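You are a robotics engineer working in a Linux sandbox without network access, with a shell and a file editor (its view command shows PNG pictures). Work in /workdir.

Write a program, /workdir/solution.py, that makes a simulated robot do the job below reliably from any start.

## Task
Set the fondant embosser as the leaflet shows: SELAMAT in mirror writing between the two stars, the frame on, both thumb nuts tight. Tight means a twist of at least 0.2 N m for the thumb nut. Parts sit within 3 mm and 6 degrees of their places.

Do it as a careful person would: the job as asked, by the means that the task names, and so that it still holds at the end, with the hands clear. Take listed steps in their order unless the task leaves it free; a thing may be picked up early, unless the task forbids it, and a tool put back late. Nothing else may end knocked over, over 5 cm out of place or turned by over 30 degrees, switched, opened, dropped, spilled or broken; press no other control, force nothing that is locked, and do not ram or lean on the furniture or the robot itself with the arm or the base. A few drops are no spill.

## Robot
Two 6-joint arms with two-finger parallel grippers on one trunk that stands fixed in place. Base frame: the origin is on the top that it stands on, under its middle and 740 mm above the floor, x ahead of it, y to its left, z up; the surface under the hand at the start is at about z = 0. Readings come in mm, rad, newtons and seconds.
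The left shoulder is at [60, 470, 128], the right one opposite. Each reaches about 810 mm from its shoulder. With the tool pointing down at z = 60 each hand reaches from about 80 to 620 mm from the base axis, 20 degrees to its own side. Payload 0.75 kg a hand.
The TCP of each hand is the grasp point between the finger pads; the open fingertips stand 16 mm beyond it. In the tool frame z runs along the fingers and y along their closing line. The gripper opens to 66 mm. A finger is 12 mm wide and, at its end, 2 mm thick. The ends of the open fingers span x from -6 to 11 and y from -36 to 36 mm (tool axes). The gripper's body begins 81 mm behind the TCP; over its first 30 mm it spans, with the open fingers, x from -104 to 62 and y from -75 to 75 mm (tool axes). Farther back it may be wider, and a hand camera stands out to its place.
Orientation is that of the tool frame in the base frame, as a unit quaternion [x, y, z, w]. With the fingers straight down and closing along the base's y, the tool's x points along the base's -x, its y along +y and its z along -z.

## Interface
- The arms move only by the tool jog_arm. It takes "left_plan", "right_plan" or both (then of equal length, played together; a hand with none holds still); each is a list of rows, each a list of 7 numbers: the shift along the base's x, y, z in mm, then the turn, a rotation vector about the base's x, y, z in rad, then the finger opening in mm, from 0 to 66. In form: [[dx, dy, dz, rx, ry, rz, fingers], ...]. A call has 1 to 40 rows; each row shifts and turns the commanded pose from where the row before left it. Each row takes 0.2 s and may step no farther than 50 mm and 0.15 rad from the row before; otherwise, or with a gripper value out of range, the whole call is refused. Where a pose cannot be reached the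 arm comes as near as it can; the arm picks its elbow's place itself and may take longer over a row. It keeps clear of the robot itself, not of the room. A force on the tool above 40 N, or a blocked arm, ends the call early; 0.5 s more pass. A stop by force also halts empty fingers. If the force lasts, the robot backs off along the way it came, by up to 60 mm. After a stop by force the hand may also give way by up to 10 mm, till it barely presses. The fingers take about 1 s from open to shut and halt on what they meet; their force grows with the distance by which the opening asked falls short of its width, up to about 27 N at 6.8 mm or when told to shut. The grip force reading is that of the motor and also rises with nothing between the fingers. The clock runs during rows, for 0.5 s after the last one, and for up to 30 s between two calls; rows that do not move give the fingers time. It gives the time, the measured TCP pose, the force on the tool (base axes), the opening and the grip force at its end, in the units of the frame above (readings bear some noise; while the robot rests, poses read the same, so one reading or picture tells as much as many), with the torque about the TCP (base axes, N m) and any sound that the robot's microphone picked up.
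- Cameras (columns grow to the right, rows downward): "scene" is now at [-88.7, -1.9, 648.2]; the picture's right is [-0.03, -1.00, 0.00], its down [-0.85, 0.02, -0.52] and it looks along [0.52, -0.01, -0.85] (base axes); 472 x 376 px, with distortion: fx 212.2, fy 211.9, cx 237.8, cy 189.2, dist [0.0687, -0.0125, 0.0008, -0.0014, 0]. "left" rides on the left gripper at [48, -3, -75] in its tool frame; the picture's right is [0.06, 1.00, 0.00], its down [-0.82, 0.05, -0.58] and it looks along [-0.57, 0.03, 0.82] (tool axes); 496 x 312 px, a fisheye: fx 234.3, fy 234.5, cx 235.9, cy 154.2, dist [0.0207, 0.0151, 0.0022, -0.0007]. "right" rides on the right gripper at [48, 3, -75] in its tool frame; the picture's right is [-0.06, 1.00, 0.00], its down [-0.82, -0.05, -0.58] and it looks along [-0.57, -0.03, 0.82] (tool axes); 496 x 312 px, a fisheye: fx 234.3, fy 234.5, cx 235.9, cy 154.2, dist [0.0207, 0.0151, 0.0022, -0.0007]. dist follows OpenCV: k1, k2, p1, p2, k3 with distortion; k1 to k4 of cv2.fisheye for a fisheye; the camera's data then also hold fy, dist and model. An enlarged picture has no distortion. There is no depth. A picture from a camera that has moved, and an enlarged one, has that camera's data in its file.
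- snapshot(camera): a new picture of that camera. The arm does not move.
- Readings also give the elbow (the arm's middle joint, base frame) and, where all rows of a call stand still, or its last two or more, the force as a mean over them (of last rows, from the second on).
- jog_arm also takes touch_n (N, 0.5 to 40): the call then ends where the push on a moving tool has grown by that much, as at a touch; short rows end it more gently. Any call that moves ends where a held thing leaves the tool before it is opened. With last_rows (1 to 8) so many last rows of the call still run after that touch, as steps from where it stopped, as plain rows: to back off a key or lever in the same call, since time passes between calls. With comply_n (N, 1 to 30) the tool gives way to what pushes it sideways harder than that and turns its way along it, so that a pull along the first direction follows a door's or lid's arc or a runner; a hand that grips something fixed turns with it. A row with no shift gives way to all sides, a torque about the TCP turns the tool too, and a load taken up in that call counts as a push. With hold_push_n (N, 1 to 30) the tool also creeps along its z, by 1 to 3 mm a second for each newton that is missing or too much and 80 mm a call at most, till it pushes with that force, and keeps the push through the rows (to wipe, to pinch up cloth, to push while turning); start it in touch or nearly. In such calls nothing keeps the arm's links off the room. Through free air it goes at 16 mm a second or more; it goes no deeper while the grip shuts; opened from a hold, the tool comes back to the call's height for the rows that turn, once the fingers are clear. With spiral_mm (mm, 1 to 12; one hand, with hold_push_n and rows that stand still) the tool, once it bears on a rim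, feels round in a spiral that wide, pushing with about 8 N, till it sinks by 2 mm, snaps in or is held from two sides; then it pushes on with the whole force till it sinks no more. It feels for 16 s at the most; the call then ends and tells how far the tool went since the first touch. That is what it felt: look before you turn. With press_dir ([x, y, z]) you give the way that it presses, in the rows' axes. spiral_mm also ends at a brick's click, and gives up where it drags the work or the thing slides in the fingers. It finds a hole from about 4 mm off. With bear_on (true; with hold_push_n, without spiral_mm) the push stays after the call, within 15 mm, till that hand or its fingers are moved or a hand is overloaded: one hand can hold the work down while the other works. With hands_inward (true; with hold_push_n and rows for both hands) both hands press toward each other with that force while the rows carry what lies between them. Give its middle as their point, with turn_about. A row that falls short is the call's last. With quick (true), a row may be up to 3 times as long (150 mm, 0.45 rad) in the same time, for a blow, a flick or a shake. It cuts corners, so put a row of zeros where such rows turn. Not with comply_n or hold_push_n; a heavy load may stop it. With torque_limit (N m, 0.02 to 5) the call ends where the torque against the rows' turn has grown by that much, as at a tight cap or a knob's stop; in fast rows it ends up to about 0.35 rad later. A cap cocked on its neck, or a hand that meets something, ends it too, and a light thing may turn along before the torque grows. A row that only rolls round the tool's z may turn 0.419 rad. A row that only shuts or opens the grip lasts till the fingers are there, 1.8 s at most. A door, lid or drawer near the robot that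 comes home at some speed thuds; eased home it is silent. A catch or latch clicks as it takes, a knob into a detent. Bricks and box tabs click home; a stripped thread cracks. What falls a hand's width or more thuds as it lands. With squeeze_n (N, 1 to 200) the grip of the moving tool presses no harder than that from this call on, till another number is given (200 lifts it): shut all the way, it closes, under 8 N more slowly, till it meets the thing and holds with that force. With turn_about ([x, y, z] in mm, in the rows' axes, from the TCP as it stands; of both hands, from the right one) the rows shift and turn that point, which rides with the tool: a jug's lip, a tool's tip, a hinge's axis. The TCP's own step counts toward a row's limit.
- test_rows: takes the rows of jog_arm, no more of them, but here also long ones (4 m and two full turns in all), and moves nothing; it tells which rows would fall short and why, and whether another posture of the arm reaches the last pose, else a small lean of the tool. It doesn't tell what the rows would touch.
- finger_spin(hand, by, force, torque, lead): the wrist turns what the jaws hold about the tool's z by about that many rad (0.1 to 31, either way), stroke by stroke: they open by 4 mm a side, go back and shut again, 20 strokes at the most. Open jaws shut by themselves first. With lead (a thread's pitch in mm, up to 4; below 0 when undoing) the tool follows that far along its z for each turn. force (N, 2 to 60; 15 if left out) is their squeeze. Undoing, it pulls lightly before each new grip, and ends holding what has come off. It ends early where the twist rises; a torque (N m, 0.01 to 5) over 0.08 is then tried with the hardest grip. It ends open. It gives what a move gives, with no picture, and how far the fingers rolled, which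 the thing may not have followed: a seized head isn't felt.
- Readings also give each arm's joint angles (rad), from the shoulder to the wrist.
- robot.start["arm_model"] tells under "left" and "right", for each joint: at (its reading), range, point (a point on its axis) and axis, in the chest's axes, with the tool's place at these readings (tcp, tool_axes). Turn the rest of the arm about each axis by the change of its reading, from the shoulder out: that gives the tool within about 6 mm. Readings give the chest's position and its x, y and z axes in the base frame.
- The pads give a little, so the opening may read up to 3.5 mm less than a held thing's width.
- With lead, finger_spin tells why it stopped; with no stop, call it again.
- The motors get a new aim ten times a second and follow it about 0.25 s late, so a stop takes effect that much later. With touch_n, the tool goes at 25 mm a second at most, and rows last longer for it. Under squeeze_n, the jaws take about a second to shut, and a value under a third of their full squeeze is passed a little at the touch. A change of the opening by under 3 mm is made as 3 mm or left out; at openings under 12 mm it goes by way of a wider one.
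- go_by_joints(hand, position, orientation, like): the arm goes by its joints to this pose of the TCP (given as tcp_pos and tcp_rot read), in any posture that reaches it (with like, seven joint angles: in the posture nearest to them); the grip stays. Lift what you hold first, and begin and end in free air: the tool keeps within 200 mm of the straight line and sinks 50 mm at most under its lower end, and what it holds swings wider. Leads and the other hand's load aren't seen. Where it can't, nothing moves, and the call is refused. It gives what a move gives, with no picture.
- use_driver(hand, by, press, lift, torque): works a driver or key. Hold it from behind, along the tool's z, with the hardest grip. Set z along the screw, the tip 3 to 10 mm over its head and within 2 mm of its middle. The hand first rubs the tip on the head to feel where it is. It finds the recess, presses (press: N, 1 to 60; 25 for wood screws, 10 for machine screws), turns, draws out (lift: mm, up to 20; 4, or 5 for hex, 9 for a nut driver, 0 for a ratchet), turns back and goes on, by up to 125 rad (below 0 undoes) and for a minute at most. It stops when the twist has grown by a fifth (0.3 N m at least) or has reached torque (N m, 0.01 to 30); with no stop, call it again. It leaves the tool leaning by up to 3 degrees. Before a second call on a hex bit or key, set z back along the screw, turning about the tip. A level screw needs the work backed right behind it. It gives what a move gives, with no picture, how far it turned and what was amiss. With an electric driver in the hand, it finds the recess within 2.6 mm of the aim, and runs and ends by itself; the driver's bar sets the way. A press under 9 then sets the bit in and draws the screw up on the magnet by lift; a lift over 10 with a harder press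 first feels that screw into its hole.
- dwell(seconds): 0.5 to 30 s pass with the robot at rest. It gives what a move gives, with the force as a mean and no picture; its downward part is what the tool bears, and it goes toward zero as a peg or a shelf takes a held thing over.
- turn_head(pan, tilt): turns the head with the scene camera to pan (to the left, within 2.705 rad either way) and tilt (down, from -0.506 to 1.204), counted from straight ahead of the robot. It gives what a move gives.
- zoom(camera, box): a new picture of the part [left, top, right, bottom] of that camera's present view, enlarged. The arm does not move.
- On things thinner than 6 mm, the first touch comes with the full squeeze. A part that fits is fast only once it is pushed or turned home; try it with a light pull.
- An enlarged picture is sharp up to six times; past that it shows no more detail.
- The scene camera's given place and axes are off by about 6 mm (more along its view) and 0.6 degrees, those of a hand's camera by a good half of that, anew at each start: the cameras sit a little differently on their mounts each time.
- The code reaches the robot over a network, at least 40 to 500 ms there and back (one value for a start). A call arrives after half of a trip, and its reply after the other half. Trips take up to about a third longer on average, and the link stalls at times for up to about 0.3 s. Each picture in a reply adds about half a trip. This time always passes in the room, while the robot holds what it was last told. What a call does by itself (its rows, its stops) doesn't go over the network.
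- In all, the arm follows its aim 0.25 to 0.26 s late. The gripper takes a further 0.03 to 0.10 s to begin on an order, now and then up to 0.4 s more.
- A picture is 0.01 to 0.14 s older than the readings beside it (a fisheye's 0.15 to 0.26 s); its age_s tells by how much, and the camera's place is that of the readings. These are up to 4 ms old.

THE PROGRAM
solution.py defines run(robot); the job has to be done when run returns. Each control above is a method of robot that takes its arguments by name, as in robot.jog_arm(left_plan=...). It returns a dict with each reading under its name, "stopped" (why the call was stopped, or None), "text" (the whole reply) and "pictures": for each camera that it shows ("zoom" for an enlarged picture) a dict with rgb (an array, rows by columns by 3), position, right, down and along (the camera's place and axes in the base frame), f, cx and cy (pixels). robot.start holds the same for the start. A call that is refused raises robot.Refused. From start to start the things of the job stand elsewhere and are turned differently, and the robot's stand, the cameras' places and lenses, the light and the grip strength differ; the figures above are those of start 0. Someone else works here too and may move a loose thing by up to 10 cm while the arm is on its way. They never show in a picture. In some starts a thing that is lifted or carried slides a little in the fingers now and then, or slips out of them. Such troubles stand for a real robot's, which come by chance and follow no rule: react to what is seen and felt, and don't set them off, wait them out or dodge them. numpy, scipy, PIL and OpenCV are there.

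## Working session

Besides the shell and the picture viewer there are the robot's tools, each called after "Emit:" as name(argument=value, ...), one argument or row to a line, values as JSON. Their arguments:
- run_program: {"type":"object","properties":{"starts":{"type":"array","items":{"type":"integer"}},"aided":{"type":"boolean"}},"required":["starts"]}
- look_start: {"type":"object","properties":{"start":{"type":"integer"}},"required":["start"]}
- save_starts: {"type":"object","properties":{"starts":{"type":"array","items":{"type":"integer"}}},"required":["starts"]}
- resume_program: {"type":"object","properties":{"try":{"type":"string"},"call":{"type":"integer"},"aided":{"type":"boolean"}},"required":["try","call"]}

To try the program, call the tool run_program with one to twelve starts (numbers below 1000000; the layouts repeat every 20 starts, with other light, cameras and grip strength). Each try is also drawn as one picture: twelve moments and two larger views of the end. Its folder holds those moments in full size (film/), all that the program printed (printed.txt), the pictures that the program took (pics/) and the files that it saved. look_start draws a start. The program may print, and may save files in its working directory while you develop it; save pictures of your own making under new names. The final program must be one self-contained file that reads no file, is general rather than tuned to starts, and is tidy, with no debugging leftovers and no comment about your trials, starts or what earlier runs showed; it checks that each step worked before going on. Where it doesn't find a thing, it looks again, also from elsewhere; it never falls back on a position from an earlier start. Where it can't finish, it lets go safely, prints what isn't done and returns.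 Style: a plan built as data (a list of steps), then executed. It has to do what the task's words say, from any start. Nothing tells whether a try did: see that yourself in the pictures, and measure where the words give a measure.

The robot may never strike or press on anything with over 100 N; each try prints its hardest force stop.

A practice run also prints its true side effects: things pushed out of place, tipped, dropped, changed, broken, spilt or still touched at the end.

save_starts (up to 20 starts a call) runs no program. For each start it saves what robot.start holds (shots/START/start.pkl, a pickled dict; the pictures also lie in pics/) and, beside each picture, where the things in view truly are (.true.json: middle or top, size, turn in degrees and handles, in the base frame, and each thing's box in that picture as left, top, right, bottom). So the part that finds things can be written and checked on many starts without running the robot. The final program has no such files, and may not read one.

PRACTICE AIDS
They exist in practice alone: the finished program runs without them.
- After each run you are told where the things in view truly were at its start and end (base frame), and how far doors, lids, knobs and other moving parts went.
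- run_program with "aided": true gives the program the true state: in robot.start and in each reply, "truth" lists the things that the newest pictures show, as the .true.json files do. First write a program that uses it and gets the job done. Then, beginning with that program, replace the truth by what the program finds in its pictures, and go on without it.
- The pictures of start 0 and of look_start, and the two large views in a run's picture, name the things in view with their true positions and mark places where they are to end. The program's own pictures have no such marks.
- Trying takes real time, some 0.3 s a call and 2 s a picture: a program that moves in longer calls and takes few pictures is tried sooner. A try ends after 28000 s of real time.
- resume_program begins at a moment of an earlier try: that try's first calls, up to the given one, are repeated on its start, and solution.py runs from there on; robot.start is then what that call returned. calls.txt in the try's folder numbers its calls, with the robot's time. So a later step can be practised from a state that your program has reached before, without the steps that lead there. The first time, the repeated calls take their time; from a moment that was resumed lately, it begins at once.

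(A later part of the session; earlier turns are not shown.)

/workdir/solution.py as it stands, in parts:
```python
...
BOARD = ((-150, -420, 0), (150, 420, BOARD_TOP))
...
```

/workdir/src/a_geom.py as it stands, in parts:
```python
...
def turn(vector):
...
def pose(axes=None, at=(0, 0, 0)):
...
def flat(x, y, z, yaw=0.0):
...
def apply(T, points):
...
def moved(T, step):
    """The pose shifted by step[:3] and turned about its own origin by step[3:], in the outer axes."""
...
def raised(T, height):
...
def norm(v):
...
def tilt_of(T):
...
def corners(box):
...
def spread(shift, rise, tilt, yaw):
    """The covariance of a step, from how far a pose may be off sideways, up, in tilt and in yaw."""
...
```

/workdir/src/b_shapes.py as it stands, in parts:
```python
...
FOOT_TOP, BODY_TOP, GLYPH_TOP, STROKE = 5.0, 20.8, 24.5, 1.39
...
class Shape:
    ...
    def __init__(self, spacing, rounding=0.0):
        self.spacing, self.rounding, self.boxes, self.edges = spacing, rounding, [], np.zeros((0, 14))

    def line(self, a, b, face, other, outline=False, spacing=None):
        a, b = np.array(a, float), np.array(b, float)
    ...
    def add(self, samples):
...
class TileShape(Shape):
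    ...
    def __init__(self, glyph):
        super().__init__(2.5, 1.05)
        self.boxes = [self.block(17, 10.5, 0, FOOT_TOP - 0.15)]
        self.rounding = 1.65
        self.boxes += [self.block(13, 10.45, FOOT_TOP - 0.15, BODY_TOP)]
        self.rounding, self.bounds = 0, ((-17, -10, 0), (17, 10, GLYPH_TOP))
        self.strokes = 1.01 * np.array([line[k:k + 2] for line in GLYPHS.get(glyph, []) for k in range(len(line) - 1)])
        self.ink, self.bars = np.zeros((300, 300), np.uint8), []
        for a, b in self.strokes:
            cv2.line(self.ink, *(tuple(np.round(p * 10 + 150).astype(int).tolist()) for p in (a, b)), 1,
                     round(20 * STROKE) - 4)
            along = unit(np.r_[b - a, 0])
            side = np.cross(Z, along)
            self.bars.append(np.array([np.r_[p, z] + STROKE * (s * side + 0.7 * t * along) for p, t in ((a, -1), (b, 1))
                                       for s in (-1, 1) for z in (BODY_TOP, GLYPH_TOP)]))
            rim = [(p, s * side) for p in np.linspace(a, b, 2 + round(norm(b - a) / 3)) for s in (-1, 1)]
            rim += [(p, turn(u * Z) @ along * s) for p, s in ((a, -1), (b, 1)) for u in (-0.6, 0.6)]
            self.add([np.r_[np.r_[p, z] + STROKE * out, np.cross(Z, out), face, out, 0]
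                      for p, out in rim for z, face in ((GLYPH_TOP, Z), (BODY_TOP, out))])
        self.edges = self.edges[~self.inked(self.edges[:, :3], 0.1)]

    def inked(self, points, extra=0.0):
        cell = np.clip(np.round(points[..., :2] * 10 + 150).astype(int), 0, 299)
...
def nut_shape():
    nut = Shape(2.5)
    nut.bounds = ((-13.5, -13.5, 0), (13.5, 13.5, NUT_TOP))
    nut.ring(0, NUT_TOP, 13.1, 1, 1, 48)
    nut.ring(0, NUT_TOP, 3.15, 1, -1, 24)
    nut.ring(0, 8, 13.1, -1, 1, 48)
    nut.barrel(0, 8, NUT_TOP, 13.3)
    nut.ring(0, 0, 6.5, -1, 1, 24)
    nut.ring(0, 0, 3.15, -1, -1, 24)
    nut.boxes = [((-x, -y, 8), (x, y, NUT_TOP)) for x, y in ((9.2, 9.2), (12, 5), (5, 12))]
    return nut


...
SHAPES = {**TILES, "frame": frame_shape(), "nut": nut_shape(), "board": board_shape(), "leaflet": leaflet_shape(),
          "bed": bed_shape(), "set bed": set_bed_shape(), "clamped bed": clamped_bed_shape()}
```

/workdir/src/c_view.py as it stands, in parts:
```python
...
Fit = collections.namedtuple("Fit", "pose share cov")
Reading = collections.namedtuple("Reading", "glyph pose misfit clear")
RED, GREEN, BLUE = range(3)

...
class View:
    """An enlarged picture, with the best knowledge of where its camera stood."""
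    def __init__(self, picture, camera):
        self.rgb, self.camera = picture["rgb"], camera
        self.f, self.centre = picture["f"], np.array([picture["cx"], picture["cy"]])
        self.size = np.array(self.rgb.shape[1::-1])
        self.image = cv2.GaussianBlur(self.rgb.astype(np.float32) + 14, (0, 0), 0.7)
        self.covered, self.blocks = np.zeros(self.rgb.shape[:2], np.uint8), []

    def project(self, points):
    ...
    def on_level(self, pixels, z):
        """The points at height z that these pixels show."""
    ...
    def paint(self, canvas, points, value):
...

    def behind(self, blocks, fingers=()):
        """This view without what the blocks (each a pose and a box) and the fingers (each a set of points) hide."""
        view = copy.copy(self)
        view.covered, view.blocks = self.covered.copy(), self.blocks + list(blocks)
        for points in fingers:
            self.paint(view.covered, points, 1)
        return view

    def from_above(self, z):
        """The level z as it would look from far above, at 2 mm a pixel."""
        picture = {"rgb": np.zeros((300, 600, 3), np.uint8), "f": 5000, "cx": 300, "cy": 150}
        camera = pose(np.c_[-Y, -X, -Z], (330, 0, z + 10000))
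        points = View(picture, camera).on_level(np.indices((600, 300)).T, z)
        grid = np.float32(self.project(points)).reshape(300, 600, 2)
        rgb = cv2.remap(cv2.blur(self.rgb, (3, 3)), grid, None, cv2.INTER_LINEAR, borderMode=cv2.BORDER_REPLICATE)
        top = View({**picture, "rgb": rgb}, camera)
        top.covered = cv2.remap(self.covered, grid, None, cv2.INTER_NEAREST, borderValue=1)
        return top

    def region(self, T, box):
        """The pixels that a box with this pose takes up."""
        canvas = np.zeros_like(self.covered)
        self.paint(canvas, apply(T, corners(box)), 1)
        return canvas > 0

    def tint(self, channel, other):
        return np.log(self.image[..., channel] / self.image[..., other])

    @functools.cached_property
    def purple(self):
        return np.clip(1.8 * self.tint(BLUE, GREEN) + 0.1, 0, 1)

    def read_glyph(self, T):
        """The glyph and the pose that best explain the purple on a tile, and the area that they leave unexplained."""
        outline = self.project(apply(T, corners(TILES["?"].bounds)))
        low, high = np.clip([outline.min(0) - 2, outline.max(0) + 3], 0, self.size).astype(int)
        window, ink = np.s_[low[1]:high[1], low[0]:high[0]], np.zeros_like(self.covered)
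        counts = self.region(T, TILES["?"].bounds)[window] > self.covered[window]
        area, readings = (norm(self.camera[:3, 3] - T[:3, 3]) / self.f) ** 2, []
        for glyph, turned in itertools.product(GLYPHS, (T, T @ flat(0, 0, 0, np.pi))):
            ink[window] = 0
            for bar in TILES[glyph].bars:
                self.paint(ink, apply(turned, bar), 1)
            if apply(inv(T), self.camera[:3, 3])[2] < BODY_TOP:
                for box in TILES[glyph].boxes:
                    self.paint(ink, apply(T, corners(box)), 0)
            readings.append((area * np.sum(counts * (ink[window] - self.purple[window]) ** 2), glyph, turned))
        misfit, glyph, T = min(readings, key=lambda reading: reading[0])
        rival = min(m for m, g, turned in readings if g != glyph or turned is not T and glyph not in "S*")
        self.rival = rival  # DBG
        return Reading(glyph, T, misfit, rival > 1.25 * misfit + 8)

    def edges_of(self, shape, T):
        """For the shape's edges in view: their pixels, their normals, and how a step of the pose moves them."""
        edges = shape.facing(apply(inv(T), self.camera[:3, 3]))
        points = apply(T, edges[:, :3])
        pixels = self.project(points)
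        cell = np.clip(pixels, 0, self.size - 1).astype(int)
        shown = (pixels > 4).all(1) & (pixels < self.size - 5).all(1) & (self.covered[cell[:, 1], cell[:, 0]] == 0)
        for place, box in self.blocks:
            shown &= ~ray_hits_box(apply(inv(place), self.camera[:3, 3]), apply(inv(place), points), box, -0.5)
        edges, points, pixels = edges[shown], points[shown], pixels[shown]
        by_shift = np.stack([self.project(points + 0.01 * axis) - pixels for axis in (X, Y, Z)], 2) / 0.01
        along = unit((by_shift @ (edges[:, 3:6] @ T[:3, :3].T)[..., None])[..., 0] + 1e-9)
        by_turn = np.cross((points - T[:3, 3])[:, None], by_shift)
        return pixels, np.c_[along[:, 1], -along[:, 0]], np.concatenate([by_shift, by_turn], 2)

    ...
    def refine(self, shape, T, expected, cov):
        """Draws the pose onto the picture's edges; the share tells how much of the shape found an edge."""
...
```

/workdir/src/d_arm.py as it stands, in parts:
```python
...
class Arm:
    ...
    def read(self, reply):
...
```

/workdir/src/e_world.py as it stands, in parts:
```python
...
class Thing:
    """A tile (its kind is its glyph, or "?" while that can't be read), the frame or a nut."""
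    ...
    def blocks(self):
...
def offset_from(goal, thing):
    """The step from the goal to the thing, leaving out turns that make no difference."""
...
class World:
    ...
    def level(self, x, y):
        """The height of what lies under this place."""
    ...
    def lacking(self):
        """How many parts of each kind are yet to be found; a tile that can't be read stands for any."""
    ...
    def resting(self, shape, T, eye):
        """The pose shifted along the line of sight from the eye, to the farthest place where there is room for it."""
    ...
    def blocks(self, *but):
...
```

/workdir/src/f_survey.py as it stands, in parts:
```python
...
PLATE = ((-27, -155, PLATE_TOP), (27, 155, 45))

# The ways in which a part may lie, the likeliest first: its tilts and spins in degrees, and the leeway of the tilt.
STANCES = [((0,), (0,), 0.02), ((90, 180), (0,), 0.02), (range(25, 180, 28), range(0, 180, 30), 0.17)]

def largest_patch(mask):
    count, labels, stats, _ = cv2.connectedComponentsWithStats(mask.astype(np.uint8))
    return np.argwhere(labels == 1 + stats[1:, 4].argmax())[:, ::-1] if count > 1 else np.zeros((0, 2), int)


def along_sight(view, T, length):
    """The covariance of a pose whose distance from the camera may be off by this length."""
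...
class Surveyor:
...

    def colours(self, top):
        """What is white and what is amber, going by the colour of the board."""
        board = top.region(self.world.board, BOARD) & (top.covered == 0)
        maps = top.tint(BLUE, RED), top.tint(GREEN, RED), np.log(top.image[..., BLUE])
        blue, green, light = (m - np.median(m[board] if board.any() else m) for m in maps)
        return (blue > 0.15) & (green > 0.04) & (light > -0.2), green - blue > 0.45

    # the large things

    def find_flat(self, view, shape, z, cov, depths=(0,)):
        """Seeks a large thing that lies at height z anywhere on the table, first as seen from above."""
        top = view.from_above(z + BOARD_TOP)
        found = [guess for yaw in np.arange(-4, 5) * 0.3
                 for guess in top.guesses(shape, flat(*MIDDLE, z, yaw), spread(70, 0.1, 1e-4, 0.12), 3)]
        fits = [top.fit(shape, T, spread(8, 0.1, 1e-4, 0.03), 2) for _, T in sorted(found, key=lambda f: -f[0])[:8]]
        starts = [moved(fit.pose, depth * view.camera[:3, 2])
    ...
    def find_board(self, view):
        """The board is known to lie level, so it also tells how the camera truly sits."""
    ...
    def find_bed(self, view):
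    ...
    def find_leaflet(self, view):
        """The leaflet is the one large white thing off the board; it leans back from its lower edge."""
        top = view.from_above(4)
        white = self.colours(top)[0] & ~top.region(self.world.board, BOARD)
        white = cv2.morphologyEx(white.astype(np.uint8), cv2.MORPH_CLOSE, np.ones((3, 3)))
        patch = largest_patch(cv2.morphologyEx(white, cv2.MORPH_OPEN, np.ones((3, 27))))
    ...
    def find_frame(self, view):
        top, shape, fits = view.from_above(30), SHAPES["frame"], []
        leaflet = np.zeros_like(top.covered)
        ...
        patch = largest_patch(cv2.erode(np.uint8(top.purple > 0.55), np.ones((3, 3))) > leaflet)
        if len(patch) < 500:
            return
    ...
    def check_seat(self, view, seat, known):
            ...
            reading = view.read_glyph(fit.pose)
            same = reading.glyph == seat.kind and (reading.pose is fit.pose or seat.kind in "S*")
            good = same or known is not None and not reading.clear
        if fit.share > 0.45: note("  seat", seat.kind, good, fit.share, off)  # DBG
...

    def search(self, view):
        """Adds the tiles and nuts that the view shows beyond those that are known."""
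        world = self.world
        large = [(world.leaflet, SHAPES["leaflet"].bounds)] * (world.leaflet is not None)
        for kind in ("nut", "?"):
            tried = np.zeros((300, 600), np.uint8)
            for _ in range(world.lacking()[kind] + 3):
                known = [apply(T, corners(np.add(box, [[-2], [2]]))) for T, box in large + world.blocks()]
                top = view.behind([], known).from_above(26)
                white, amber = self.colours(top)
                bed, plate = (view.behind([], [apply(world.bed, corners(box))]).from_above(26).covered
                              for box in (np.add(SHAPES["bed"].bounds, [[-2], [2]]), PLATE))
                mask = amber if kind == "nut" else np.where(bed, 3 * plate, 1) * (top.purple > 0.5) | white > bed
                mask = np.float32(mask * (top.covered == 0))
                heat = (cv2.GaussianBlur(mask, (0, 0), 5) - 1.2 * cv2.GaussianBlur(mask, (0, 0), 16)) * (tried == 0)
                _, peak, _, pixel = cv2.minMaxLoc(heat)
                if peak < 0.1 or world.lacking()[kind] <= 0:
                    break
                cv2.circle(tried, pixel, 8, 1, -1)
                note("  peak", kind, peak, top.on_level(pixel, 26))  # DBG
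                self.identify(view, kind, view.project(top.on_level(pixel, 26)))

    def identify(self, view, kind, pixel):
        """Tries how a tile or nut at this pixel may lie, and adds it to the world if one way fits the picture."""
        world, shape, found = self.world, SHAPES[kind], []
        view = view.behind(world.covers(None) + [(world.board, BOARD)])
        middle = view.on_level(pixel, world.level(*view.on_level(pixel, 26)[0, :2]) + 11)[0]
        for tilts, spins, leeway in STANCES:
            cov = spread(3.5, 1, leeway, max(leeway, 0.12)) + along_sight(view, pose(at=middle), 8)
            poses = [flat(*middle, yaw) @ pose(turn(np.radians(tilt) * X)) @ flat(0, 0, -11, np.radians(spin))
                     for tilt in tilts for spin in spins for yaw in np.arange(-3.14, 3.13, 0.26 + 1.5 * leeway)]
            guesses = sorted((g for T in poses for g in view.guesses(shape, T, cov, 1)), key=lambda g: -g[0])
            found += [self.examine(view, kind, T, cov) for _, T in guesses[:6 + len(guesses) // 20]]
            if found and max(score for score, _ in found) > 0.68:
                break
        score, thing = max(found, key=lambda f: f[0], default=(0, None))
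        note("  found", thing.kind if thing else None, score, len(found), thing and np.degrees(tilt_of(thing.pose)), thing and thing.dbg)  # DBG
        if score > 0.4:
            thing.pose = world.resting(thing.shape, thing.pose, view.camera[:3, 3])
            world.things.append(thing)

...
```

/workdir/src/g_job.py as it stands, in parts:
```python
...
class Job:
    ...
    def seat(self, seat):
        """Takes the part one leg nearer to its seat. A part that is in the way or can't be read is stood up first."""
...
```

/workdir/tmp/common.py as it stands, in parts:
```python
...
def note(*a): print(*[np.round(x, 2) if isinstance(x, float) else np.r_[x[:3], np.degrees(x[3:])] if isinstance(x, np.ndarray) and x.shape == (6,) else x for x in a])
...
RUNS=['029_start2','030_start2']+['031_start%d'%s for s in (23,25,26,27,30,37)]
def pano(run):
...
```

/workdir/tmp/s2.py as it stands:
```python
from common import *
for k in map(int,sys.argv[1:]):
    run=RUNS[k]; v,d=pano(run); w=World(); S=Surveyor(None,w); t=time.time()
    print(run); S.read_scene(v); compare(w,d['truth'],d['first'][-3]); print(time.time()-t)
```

View /workdir/tmp/a.png

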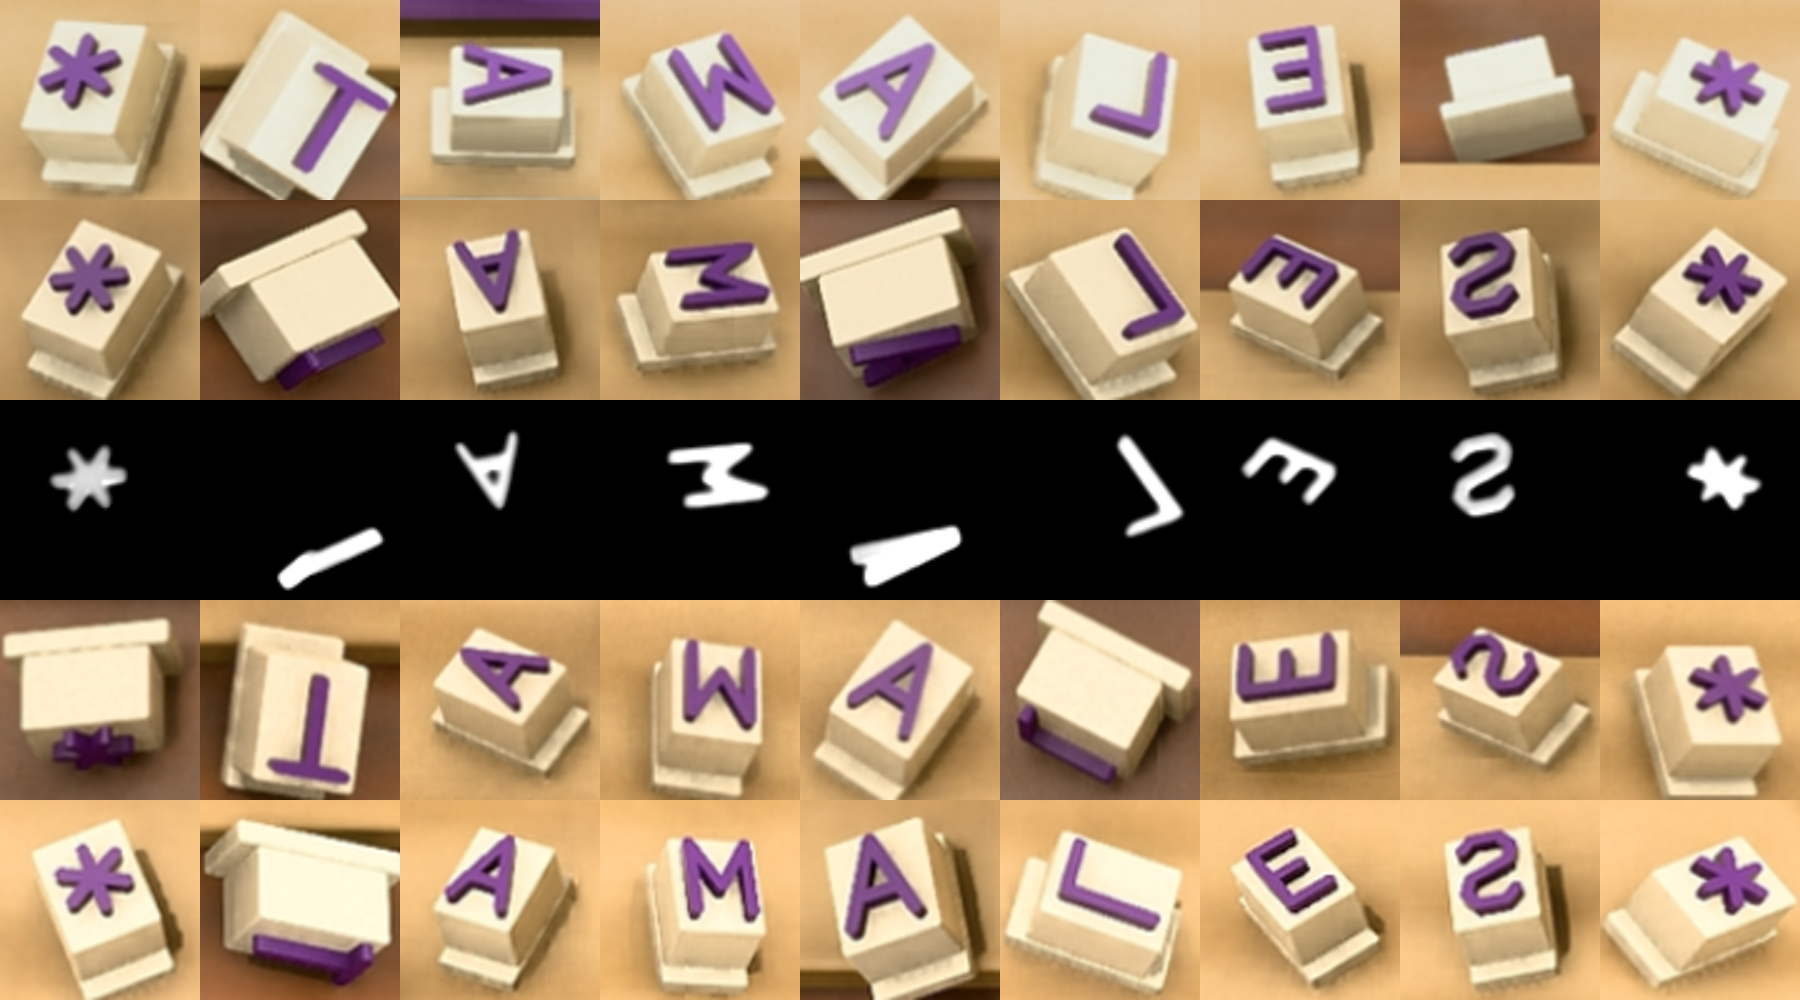

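```bash
cd /workdir && python3 - <<'E'
p='src/c_view.py'; s=open(p).read()
old=s[s.index('    def from_above'):s.index('    def edges_of')]
new='''    def region(self, T, box):
        """The pixels that a box with this pose takes up."""
        canvas = np.zeros_like(self.covered)
        self.paint(canvas, apply(T, corners(box)), 1)
        return canvas > 0

    def resampled(self, camera, distance, scale, width, height):
        """What lies this far in front of another camera, as that would show it at so many pixels a mm."""
        centre = np.array([width, height]) / 2
        plane = np.dstack([(np.indices((width, height)).T - centre) / scale, np.full((height, width), distance)])
        grid = np.float32(self.project(apply(camera, plane)))
        rgb = cv2.remap(self.rgb, grid, None, cv2.INTER_LINEAR, borderMode=cv2.BORDER_REPLICATE)
        view = View({"rgb": rgb, "f": scale * distance, "cx": centre[0], "cy": centre[1]}, camera)
        view.covered = cv2.remap(self.covered, grid, None, cv2.INTER_NEAREST, borderValue=HIDDEN)
        view.blocks, view.wood = self.blocks, self.wood
        return view

    def from_above(self, z):
        return self.resampled(pose(np.c_[-Y, -X, -Z], (330, 0, z + 10000)), 10000, 0.5, 600, 300)

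    def close_up(self, point, scale):
        ray = point - self.camera[:3, 3]
        camera = moved(self.camera, np.r_[0, 0, 0, Rotation.align_vectors(ray, self.camera[:3, 2])[0].as_rotvec()])
        return self.resampled(camera, norm(ray), scale, 72 * scale, 72 * scale)

    # by colour

    def clue(self, values, blind=HIDDEN):
        """Values from 0 to 1; a half, which tells nothing, where the picture is covered."""
        return np.float32(np.where(self.covered >= blind, 0.5, np.clip(values, 0, 1)))

    @functools.cached_property
    def purple(self):
        return self.clue(1.8 * np.log(self.image[..., 2] / self.image[..., 1]) + 0.1)

    @functools.cached_property
    def pale(self):
        """What is paler than the board's wood, or purple."""
        red, green, blue = np.log(self.image / self.wood).transpose(2, 0, 1)
        pale = np.minimum.reduce([5 * (blue - red), 25 * (green - red) + 0.3, 3 * blue + 1.5])
        return self.clue(np.maximum(pale, self.purple), PALE)

    @functools.cached_property
    def amber(self):
        _, green, blue = np.log(self.image / self.wood).transpose(2, 0, 1)
        return self.clue(3 * (green - blue) - 0.7)

    def sketch(self, kind, T):
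        """A small part as it would show in the colours: its whole outline, and its glyph."""
        shape, (outline, ink) = SHAPES[kind], np.zeros((2, *self.covered.shape), np.float32)
        for bar in apply(T, shape.bars):
            self.paint(ink, bar, 0.45 if kind == "?" else 1)
        for solid in shape.solids:
            self.paint(outline, apply(T, solid), 1)
        if (self.camera[:3, 3] - T[:3, 3]) @ T[:3, 2] < BODY_TOP:
            ink *= 1 - outline
        return np.maximum(outline, ink), ink

    def explains(self, kind, T, leeway=0):
        """How many pixels' colours the part explains, if it may shift by the leeway, and the pose that does so."""
        inner = np.s_[leeway:self.size[1] - leeway, leeway:self.size[0] - leeway]
        clues = zip((self.amber,) if kind == "nut" else (self.pale, self.purple), self.sketch(kind, T), (1, 2))
        gain = sum(weight * (2 * cv2.matchTemplate(clue, drawn[inner], cv2.TM_CCORR) - np.sum(drawn[inner] ** 2))
                   for clue, drawn, weight in clues)
        _, best, _, shift = cv2.minMaxLoc(gain)
        pixel = norm(T[:3, 3] - self.camera[:3, 3]) / self.f
        return best * pixel ** 2, moved(T, self.camera[:3, :2] @ np.subtract(shift, leeway) * pixel)

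    def read_glyph(self, T):
        """The glyph and the pose that best explain the purple on a tile, and whether no other comes near."""
        near = self.close_up(apply(T, BODY_TOP * Z), 3)
        readings = [(*near.explains(glyph, T @ flat(0, 0, 0, yaw), 4), glyph)
                    for glyph in GLYPHS for yaw in ((0,) if glyph in "S*" else (0, np.pi))]
        (best, T, glyph), (rival, _, _) = sorted(readings, key=lambda reading: -reading[0])[:2]
        self.rival = rival, best  # DBG
        return Reading(glyph, T, best > rival + 25)

    # by edges

'''
s=s.replace(old,new)
s=s.replace('"glyph pose misfit clear"','"glyph pose clear"').replace('RED, GREEN, BLUE = range(3)','PALE, HIDDEN = 1, 2')
s=s.replace('''        self.covered, self.blocks = np.zeros(self.rgb.shape[:2], np.uint8), []
''','''        self.covered, self.blocks, self.wood = np.zeros(self.rgb.shape[:2], np.uint8), [], np.array([230, 195, 145])
''')
old=s[s.index('    def behind('):s.index('    def region(')]
new='''    def behind(self, blocks, hulls=(), mark=HIDDEN):
        """This view without what the blocks (each a pose and a box) and the hulls (each a set of points) hide."""
        view = copy.copy(self)
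        view.covered, view.blocks = self.covered.copy(), self.blocks + list(blocks)
        for points in hulls:
            self.paint(view.covered, points, mark)
        return view

'''
s=s.replace(old,new)
s=s.replace("(self.covered[cell[:, 1], cell[:, 0]] == 0)","(self.covered[cell[:, 1], cell[:, 0]] < HIDDEN)")
open(p,'w').write(s)

p='src/b_shapes.py'; s=open(p).read()
s=s.replace('''        self.spacing, self.rounding, self.boxes, self.edges = spacing, rounding, [], np.zeros((0, 14))
''','''        self.spacing, self.rounding, self.boxes, self.edges = spacing, rounding, [], np.zeros((0, 14))
        self.solids, self.bars = [], np.zeros((0, 8, 3))
''')
s=s.replace('''        self.ink, self.bars = np.zeros((300, 300), np.uint8), []
''','''        self.ink, self.solids, bars = np.zeros((300, 300), np.uint8), [corners(box) * 0.97 for box in self.boxes], []
''')
s=s.replace('''            self.bars.append(np.array([np.r_[p, z] + STROKE * (s * side + 0.7 * t * along) for p, t in ((a, -1), (b, 1))
                                       for s in (-1, 1) for z in (BODY_TOP, GLYPH_TOP)]))
''','''            bars.append([np.r_[p, z] + s * side + 0.7 * t * along
                         for p, t in ((a, -1), (b, 1)) for s in (-1.1, 1.1) for z in (BODY_TOP, GLYPH_TOP)])
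''')
s=s.replace('''        self.edges = self.edges[~self.inked(self.edges[:, :3], 0.1)]
''','''        self.edges = self.edges[~self.inked(self.edges[:, :3], 0.1)]
        self.bars = np.array(bars or [corners(((-9, -6.5, BODY_TOP), (9, 6.5, GLYPH_TOP)))])
''')
s=s.replace('''    nut.boxes = [((-x,''','''    nut.solids = [nut.edges[::3, :3]]
    nut.boxes = [((-x,''')
open(p,'w').write(s)

p='src/f_survey.py'; s=open(p).read()
old=s[s.index('# The ways in which'):s.index('def largest_patch')]
s=s.replace(old,'''# The ways in which a part may lie, each a tilt and a spin in degrees: upright, on a face, or leaning on something.
STANCES = [[(0, 0)], [(90, 0), (180, 0)], list(itertools.product(range(15, 180, 15), range(0, 180, 15)))]


''')
old=s[s.index('    def colours('):s.index('    # the large things')]
s=s.replace(old,'''    def clues(self, view):
        """The view with all that is known marked in it, and with the colour of the board's wood."""
        world = self.world

        def hulls(blocks):
            return [apply(T, corners(np.add(box, [[-2], [2]]))) for T, box in blocks if T is not None]

        view = view.behind([], hulls([(world.bed, SHAPES["bed"].bounds)]))
        view = view.behind([], [apply(world.bed, corners(PLATE))], PALE)
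        view = view.behind([], hulls([(world.leaflet, SHAPES["leaflet"].bounds), *world.blocks()]))
        board = view.image[view.region(world.board, BOARD) & (view.covered == 0)][::7]
        view.wood = np.median(board, 0) if len(board) else view.wood
        return view

''')
old=s[s.index('        top = view.from_above(4)'):s.index('        white = cv2.morphologyEx(white')]
s=s.replace(old,'''        self.world.leaflet = None
        top = self.clues(view).from_above(4)
        white = (top.pale > 0.7) & ~top.region(self.world.board, BOARD)
''')
old=s[s.index('        top, shape, fits = view.from_above(30)'):s.index('        if len(patch) < 500:')]
s=s.replace(old,'''        top, shape, fits = self.clues(view).from_above(30), SHAPES["frame"], []
        top.covered[top.region(raised(self.world.bed, 30), np.add(SHAPES["bed"].bounds, [[-50], [30]]))] = 0
        patch = largest_patch(cv2.erode(np.uint8(top.purple > 0.55), np.ones((3, 3))))
''')
old=s[s.index('    def search('):]
s=s.replace(old,'''    def search(self, view):
        """Adds the tiles and nuts that the view shows beyond those that are known."""
        for kind in ("nut", "?"):
            tried = np.zeros((300, 600), np.uint8)
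            for _ in range(self.world.lacking()[kind] + 3):
                clues = self.clues(view)
                top = clues.from_above(26)
                mask = np.float32(top.amber > 0.6 if kind == "nut" else (top.pale > 0.6) + 2 * (top.purple > 0.6))
                heat = (cv2.GaussianBlur(mask, (0, 0), 5) - 1.2 * cv2.GaussianBlur(mask, (0, 0), 16)) * (tried == 0)
                _, peak, _, pixel = cv2.minMaxLoc(heat)
                if peak < 0.1 or self.world.lacking()[kind] <= 0:
                    break
                cv2.circle(tried, pixel, 8, 1, -1)
                note("  peak", kind, peak, top.on_level(pixel, 26))  # DBG
                self.identify(clues, kind, top.on_level(pixel, 26)[0])

    def identify(self, view, kind, point):
        """Tries how a tile or nut near this point may lie, and adds it to the world if one way fits the picture."""
        world, found = self.world, []
        middle = view.on_level(view.project(point), world.level(*point[:2]) + 14)[0]
        rough, fine = view.close_up(middle, 1), view.close_up(middle, 2)
        for oddness, stances in enumerate(STANCES):
            poses = [flat(*middle, yaw) @ pose(turn(np.radians(tilt) * X)) @ flat(0, 0, -14, np.radians(spin))
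                     for tilt, spin in stances if kind != "nut" or spin == 0 for yaw in np.arange(-3.14, 3.13, 0.262)]
            guesses = sorted((rough.explains(kind, T, 11) for T in poses), key=lambda guess: -guess[0])
            starts = []
            for _, T in guesses[:4 + len(guesses) // 20]:
                if all(norm(offset_from(other, Thing(kind, T))[3:]) > 0.2 + 0.1 * oddness for other in starts):
                    starts.append(T)
            found += [self.examine(fine, kind, T, oddness) for T in starts[:10]]
            note("      ", oddness, [t.dbg for _, t in sorted(found, key=lambda f: -f[0])[:2]])  # DBG
        score, thing = max(found, key=lambda f: f[0])
        note("  found", thing.kind, float(score), thing.dbg)  # DBG
        if score > 0.4:
            thing.pose = world.resting(thing.shape, thing.pose, view.camera[:3, 3])
            world.things.append(thing)

    def examine(self, view, kind, T, oddness):
        """The part that fits best near this pose, and its score."""
        cov = spread(1.5, 1, 0.12 if oddness > 1 else 0.02, 0.12) + along_sight(view, T, 8)
        shape = SHAPES[kind]
        fit = view.refine(shape, T, T, cov)
        if kind != "nut":
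            for _ in range(2):
                reading = view.read_glyph(fit.pose)
                fit = view.refine(SHAPES[reading.glyph], reading.pose, reading.pose, cov)
            gain = view.explains(reading.glyph, fit.pose)[0]
            kind = reading.glyph if reading.clear and self.world.lacking()[reading.glyph] > 0 else "?"
        else:
            gain = view.explains(kind, fit.pose)[0]
        thing = Thing(kind, fit.pose, spread(3, 3, 0.06, 0.06))
        thing.dbg = (kind, round(np.degrees(tilt_of(fit.pose))), round(fit.share, 2), round(gain), round(np.diff(getattr(view, "rival", (0, 0)))[0]))  # DBG
        return fit.share + gain / 1000 - 0.03 * oddness, thing
''')
s=s.replace('''            same = reading.glyph == seat.kind and (reading.pose is fit.pose or seat.kind in "S*")
''','''            same = reading.glyph == seat.kind and norm(offset_from(goal, Thing(seat.kind, reading.pose))[3:]) < 0.1
''')
open(p,'w').write(s)
E
cd tmp && (python3 s2.py 2 > o1.txt & python3 s2.py 4 > o2.txt; wait); grep -hv peak o1.txt o2.txt
```

```text
031_start23
board 0.81 [324.74 -43.31   0.17   0.05   0.11  -0.44]
bed 0.8 [305.6  -43.23  13.88   0.04  -0.02  -0.46]
frame 0.84 [424.61 -44.09  25.32   0.15  -0.58  -0.33]
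       0 [('nut', 0, 0.76, 606, 0)]
       1 [('nut', 0, 0.76, 606, 0), ('nut', 89, 0.57, 591, 0)]
       2 [('nut', 0, 0.76, 606, 0), ('nut', 2, 0.76, 604, 0)]
  found nut 1.37 ('nut', 0, 0.76, 606, 0)
       0 [('nut', 0, 0.79, 606, 0)]
       1 [('nut', 0, 0.79, 606, 0), ('nut', 180, 0.57, 574, 0)]
       2 [('nut', 0, 0.79, 606, 0), ('nut', 2, 0.79, 601, 0)]
  found nut 1.4 ('nut', 0, 0.79, 606, 0)
       0 [('A', 0, 0.75, 720, 80), ('A', 0, 0.75, 719, 81)]
       1 [('A', 0, 0.75, 720, 80), ('A', 0, 0.75, 719, 81)]
       2 [('A', 0, 0.75, 720, 80), ('A', 0, 0.75, 719, 81)]
  found A 1.47 ('A', 0, 0.75, 720, 80)
       0 [('*', 2, 0.7, 746, 133), ('*', 2, 0.7, 746, 134)]
       1 [('*', 2, 0.7, 746, 133), ('*', 2, 0.7, 746, 134)]
       2 [('*', 2, 0.7, 746, 133), ('*', 2, 0.7, 746, 134)]
  found * 1.45 ('*', 2, 0.7, 746, 133)
       0 [('M', 2, 0.67, 644, 64), ('M', 1, 0.67, 639, 63)]
       1 [('M', 2, 0.67, 644, 64), ('M', 1, 0.67, 639, 63)]
       2 [('M', 5, 0.69, 708, 70), ('M', 2, 0.67, 644, 64)]
  found M 1.34 ('M', 5, 0.69, 708, 70)
       0 [('*', 2, 0.68, 330, 130), ('*', 2, 0.68, 333, 131)]
       1 [('*', 2, 0.68, 330, 130), ('*', 2, 0.68, 333, 131)]
       2 [('*', 2, 0.68, 330, 130), ('*', 2, 0.68, 333, 131)]
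  found * 1.01 ('*', 2, 0.68, 330, 130)
       0 [('L', 4, 0.53, 448, 33), ('L', 4, 0.53, 441, 42)]
       1 [('?', 91, 0.47, 548, 7), ('L', 4, 0.53, 448, 33)]
       2 [('T', 32, 0.67, 871, 93), ('?', 134, 0.69, 737, 0)]
  found T 1.48 ('T', 32, 0.67, 871, 93)
       0 [('?', 4, 0.48, 76, 7), ('?', 4, 0.48, 76, 7)]
       1 [('?', 89, 0.62, 306, 0), ('?', 178, 0.46, 289, 0)]
       2 [('?', 136, 0.66, 382, 0), ('?', 103, 0.61, 421, 10)]
  found ? 0.98 ('?', 136, 0.66, 382, 0)
       0 [('L', 2, 0.69, 478, 137), ('L', 2, 0.69, 479, 137)]
       1 [('L', 2, 0.69, 478, 137), ('L', 2, 0.69, 479, 137)]
       2 [('L', 2, 0.69, 478, 137), ('L', 2, 0.69, 479, 137)]
  found L 1.17 ('L', 2, 0.69, 478, 137)
       0 [('E', 0, 0.72, 466, 39), ('E', 0, 0.72, 463, 40)]
       1 [('E', 0, 0.72, 466, 39), ('E', 0, 0.72, 463, 40)]
       2 [('E', 0, 0.72, 466, 39), ('E', 0, 0.72, 463, 40)]
  found E 1.18 ('E', 0, 0.72, 466, 39)
       0 [('A', 1, 0.71, 477, 86), ('A', 1, 0.71, 474, 81)]
       1 [('A', 1, 0.71, 477, 86), ('A', 1, 0.71, 474, 81)]
       2 [('A', 1, 0.71, 477, 86), ('A', 1, 0.71, 474, 81)]
  found A 1.18 ('A', 1, 0.71, 477, 86)
  COMPARE 12 things; ['T->T e=[-3.08  0.39  0.48] dyaw=-6 tilt=33-1', 'S->? e=[ 2.37 -1.79  3.22] dyaw=0 tilt=90+46']
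56.49391984939575
031_start26
board 0.7 [323.97 -28.65 -10.19   0.19   0.32  -0.13]
bed 0.81 [304.78 -28.89  13.84   0.04  -0.05  -0.11]
  seat frame False 0.46 [-2.16 -0.71 -1.78 -0.21  0.93 -0.24]
frame 0.84 [423.61 -29.02  25.58   0.23  -0.3    0.02]
       0 [('nut', 0, 0.77, 594, 0)]
       1 [('nut', 0, 0.77, 594, 0), ('nut', 89, 0.6, 572, 0)]
       2 [('nut', 0, 0.77, 594, 0), ('nut', 3, 0.73, 592, 0)]
  found nut 1.36 ('nut', 0, 0.77, 594, 0)
       0 [('nut', 0, 0.75, 600, 0)]
       1 [('nut', 0, 0.75, 600, 0), ('nut', 89, 0.57, 578, 0)]
       2 [('nut', 0, 0.75, 600, 0), ('nut', 89, 0.57, 578, 0)]
  found nut 1.35 ('nut', 0, 0.75, 600, 0)
       0 [('M', 1, 0.66, 842, 40), ('M', 1, 0.66, 837, 43)]
       1 [('M', 1, 0.66, 842, 40), ('M', 1, 0.66, 837, 43)]
       2 [('M', 6, 0.69, 924, 59), ('M', 5, 0.68, 905, 48)]
  found M 1.55 ('M', 6, 0.69, 924, 59)
       0 [('*', 1, 0.74, 786, 124), ('*', 1, 0.74, 784, 124)]
       1 [('*', 1, 0.74, 786, 124), ('*', 1, 0.74, 784, 124)]
       2 [('*', 1, 0.74, 786, 124), ('*', 1, 0.74, 784, 124)]
  found * 1.52 ('*', 1, 0.74, 786, 124)
       0 [('?', 3, 0.5, 294, 2), ('?', 1, 0.37, 296, 0)]
       1 [('A', 91, 0.71, 905, 73), ('?', 179, 0.46, 559, 0)]
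       2 [('A', 91, 0.71, 905, 73), ('A', 92, 0.7, 908, 76)]
  found A 1.58 ('A', 91, 0.71, 905, 73)
       0 [('E', 2, 0.68, 590, 34), ('E', 0, 0.69, 568, 30)]
       1 [('E', 2, 0.68, 590, 34), ('E', 0, 0.69, 568, 30)]
       2 [('E', 7, 0.71, 681, 46), ('E', 2, 0.68, 590, 34)]
  found E 1.33 ('E', 7, 0.71, 681, 46)
       0 [('L', 1, 0.71, 877, 107), ('L', 1, 0.71, 878, 107)]
       1 [('L', 1, 0.71, 877, 107), ('L', 1, 0.71, 878, 107)]
       2 [('L', 1, 0.71, 877, 107), ('L', 1, 0.71, 878, 107)]
  found L 1.59 ('L', 1, 0.71, 877, 107)
       0 [('A', 2, 0.71, 620, 72), ('A', 2, 0.71, 618, 71)]
       1 [('A', 2, 0.71, 620, 72), ('A', 2, 0.71, 618, 71)]
       2 [('A', 9, 0.72, 687, 80), ('A', 2, 0.71, 620, 72)]
  found A 1.35 ('A', 9, 0.72, 687, 80)
       0 [('?', 2, 0.45, 422, 3), ('?', 4, 0.44, 436, 8)]
       1 [('?', 91, 0.73, 830, 21), ('?', 178, 0.6, 568, 0)]
       2 [('?', 91, 0.73, 830, 21), ('?', 92, 0.74, 836, 9)]
  found ? 1.53 ('?', 91, 0.73, 830, 21)
       0 [('*', 1, 0.68, 464, 123), ('*', 1, 0.69, 463, 124)]
       1 [('*', 1, 0.68, 464, 123), ('*', 1, 0.69, 463, 124)]
       2 [('*', 1, 0.68, 464, 123), ('*', 1, 0.69, 463, 124)]
  found * 1.15 ('*', 1, 0.68, 464, 123)
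       0 [('S', 0, 0.7, 468, 42), ('S', 1, 0.7, 456, 51)]
       1 [('S', 0, 0.7, 468, 42), ('S', 1, 0.7, 456, 51)]
       2 [('S', 6, 0.68, 587, 77), ('S', 0, 0.7, 468, 42)]
  found S 1.21 ('S', 6, 0.68, 587, 77)
  COMPARE 12 things; ['T->? e=[-0.96  0.1   0.84] dyaw=0 tilt=90+1', 'A->A e=[0.3  0.66 2.7 ] dyaw=1 tilt=0+9', 'M->M e=[-0.3  -0.44  1.71] dyaw=-1 tilt=0+6', 'E->E e=[0.89 0.75 2.07] dyaw=2 tilt=0+7', 'S->S e=[0.89 1.14 1.92] dyaw=-1 tilt=0+6']
57.28527092933655
```

```bash
cd /workdir/tmp && cat > s3.py <<'E'
from common import *
rows=[]
for k in (2,4,6,7):
    v,d=pano(RUNS[k]); w=World(); S=Surveyor(None,w); S.find_board(v); S.find_bed(v); S.find_leaflet(v); S.find_frame(v); v=S.clues(v)
    off=np.r_[w.bed[:2,3]-d['first'][-3]['centre'][:2],0]; a=[];b=[]
    for t in d['first'][:9]:
        c=v.close_up(np.array(t['centre'])+off,2)
        a.append(c.rgb[...,::-1]); b.append(cv2.cvtColor(np.uint8(255*c.pale),cv2.COLOR_GRAY2BGR))
    rows+=[np.hstack(a),np.hstack(b)]
cv2.imwrite('a.png',np.vstack(rows))
E
python3 s3.py >/dev/null
```

```text
(no output)
```

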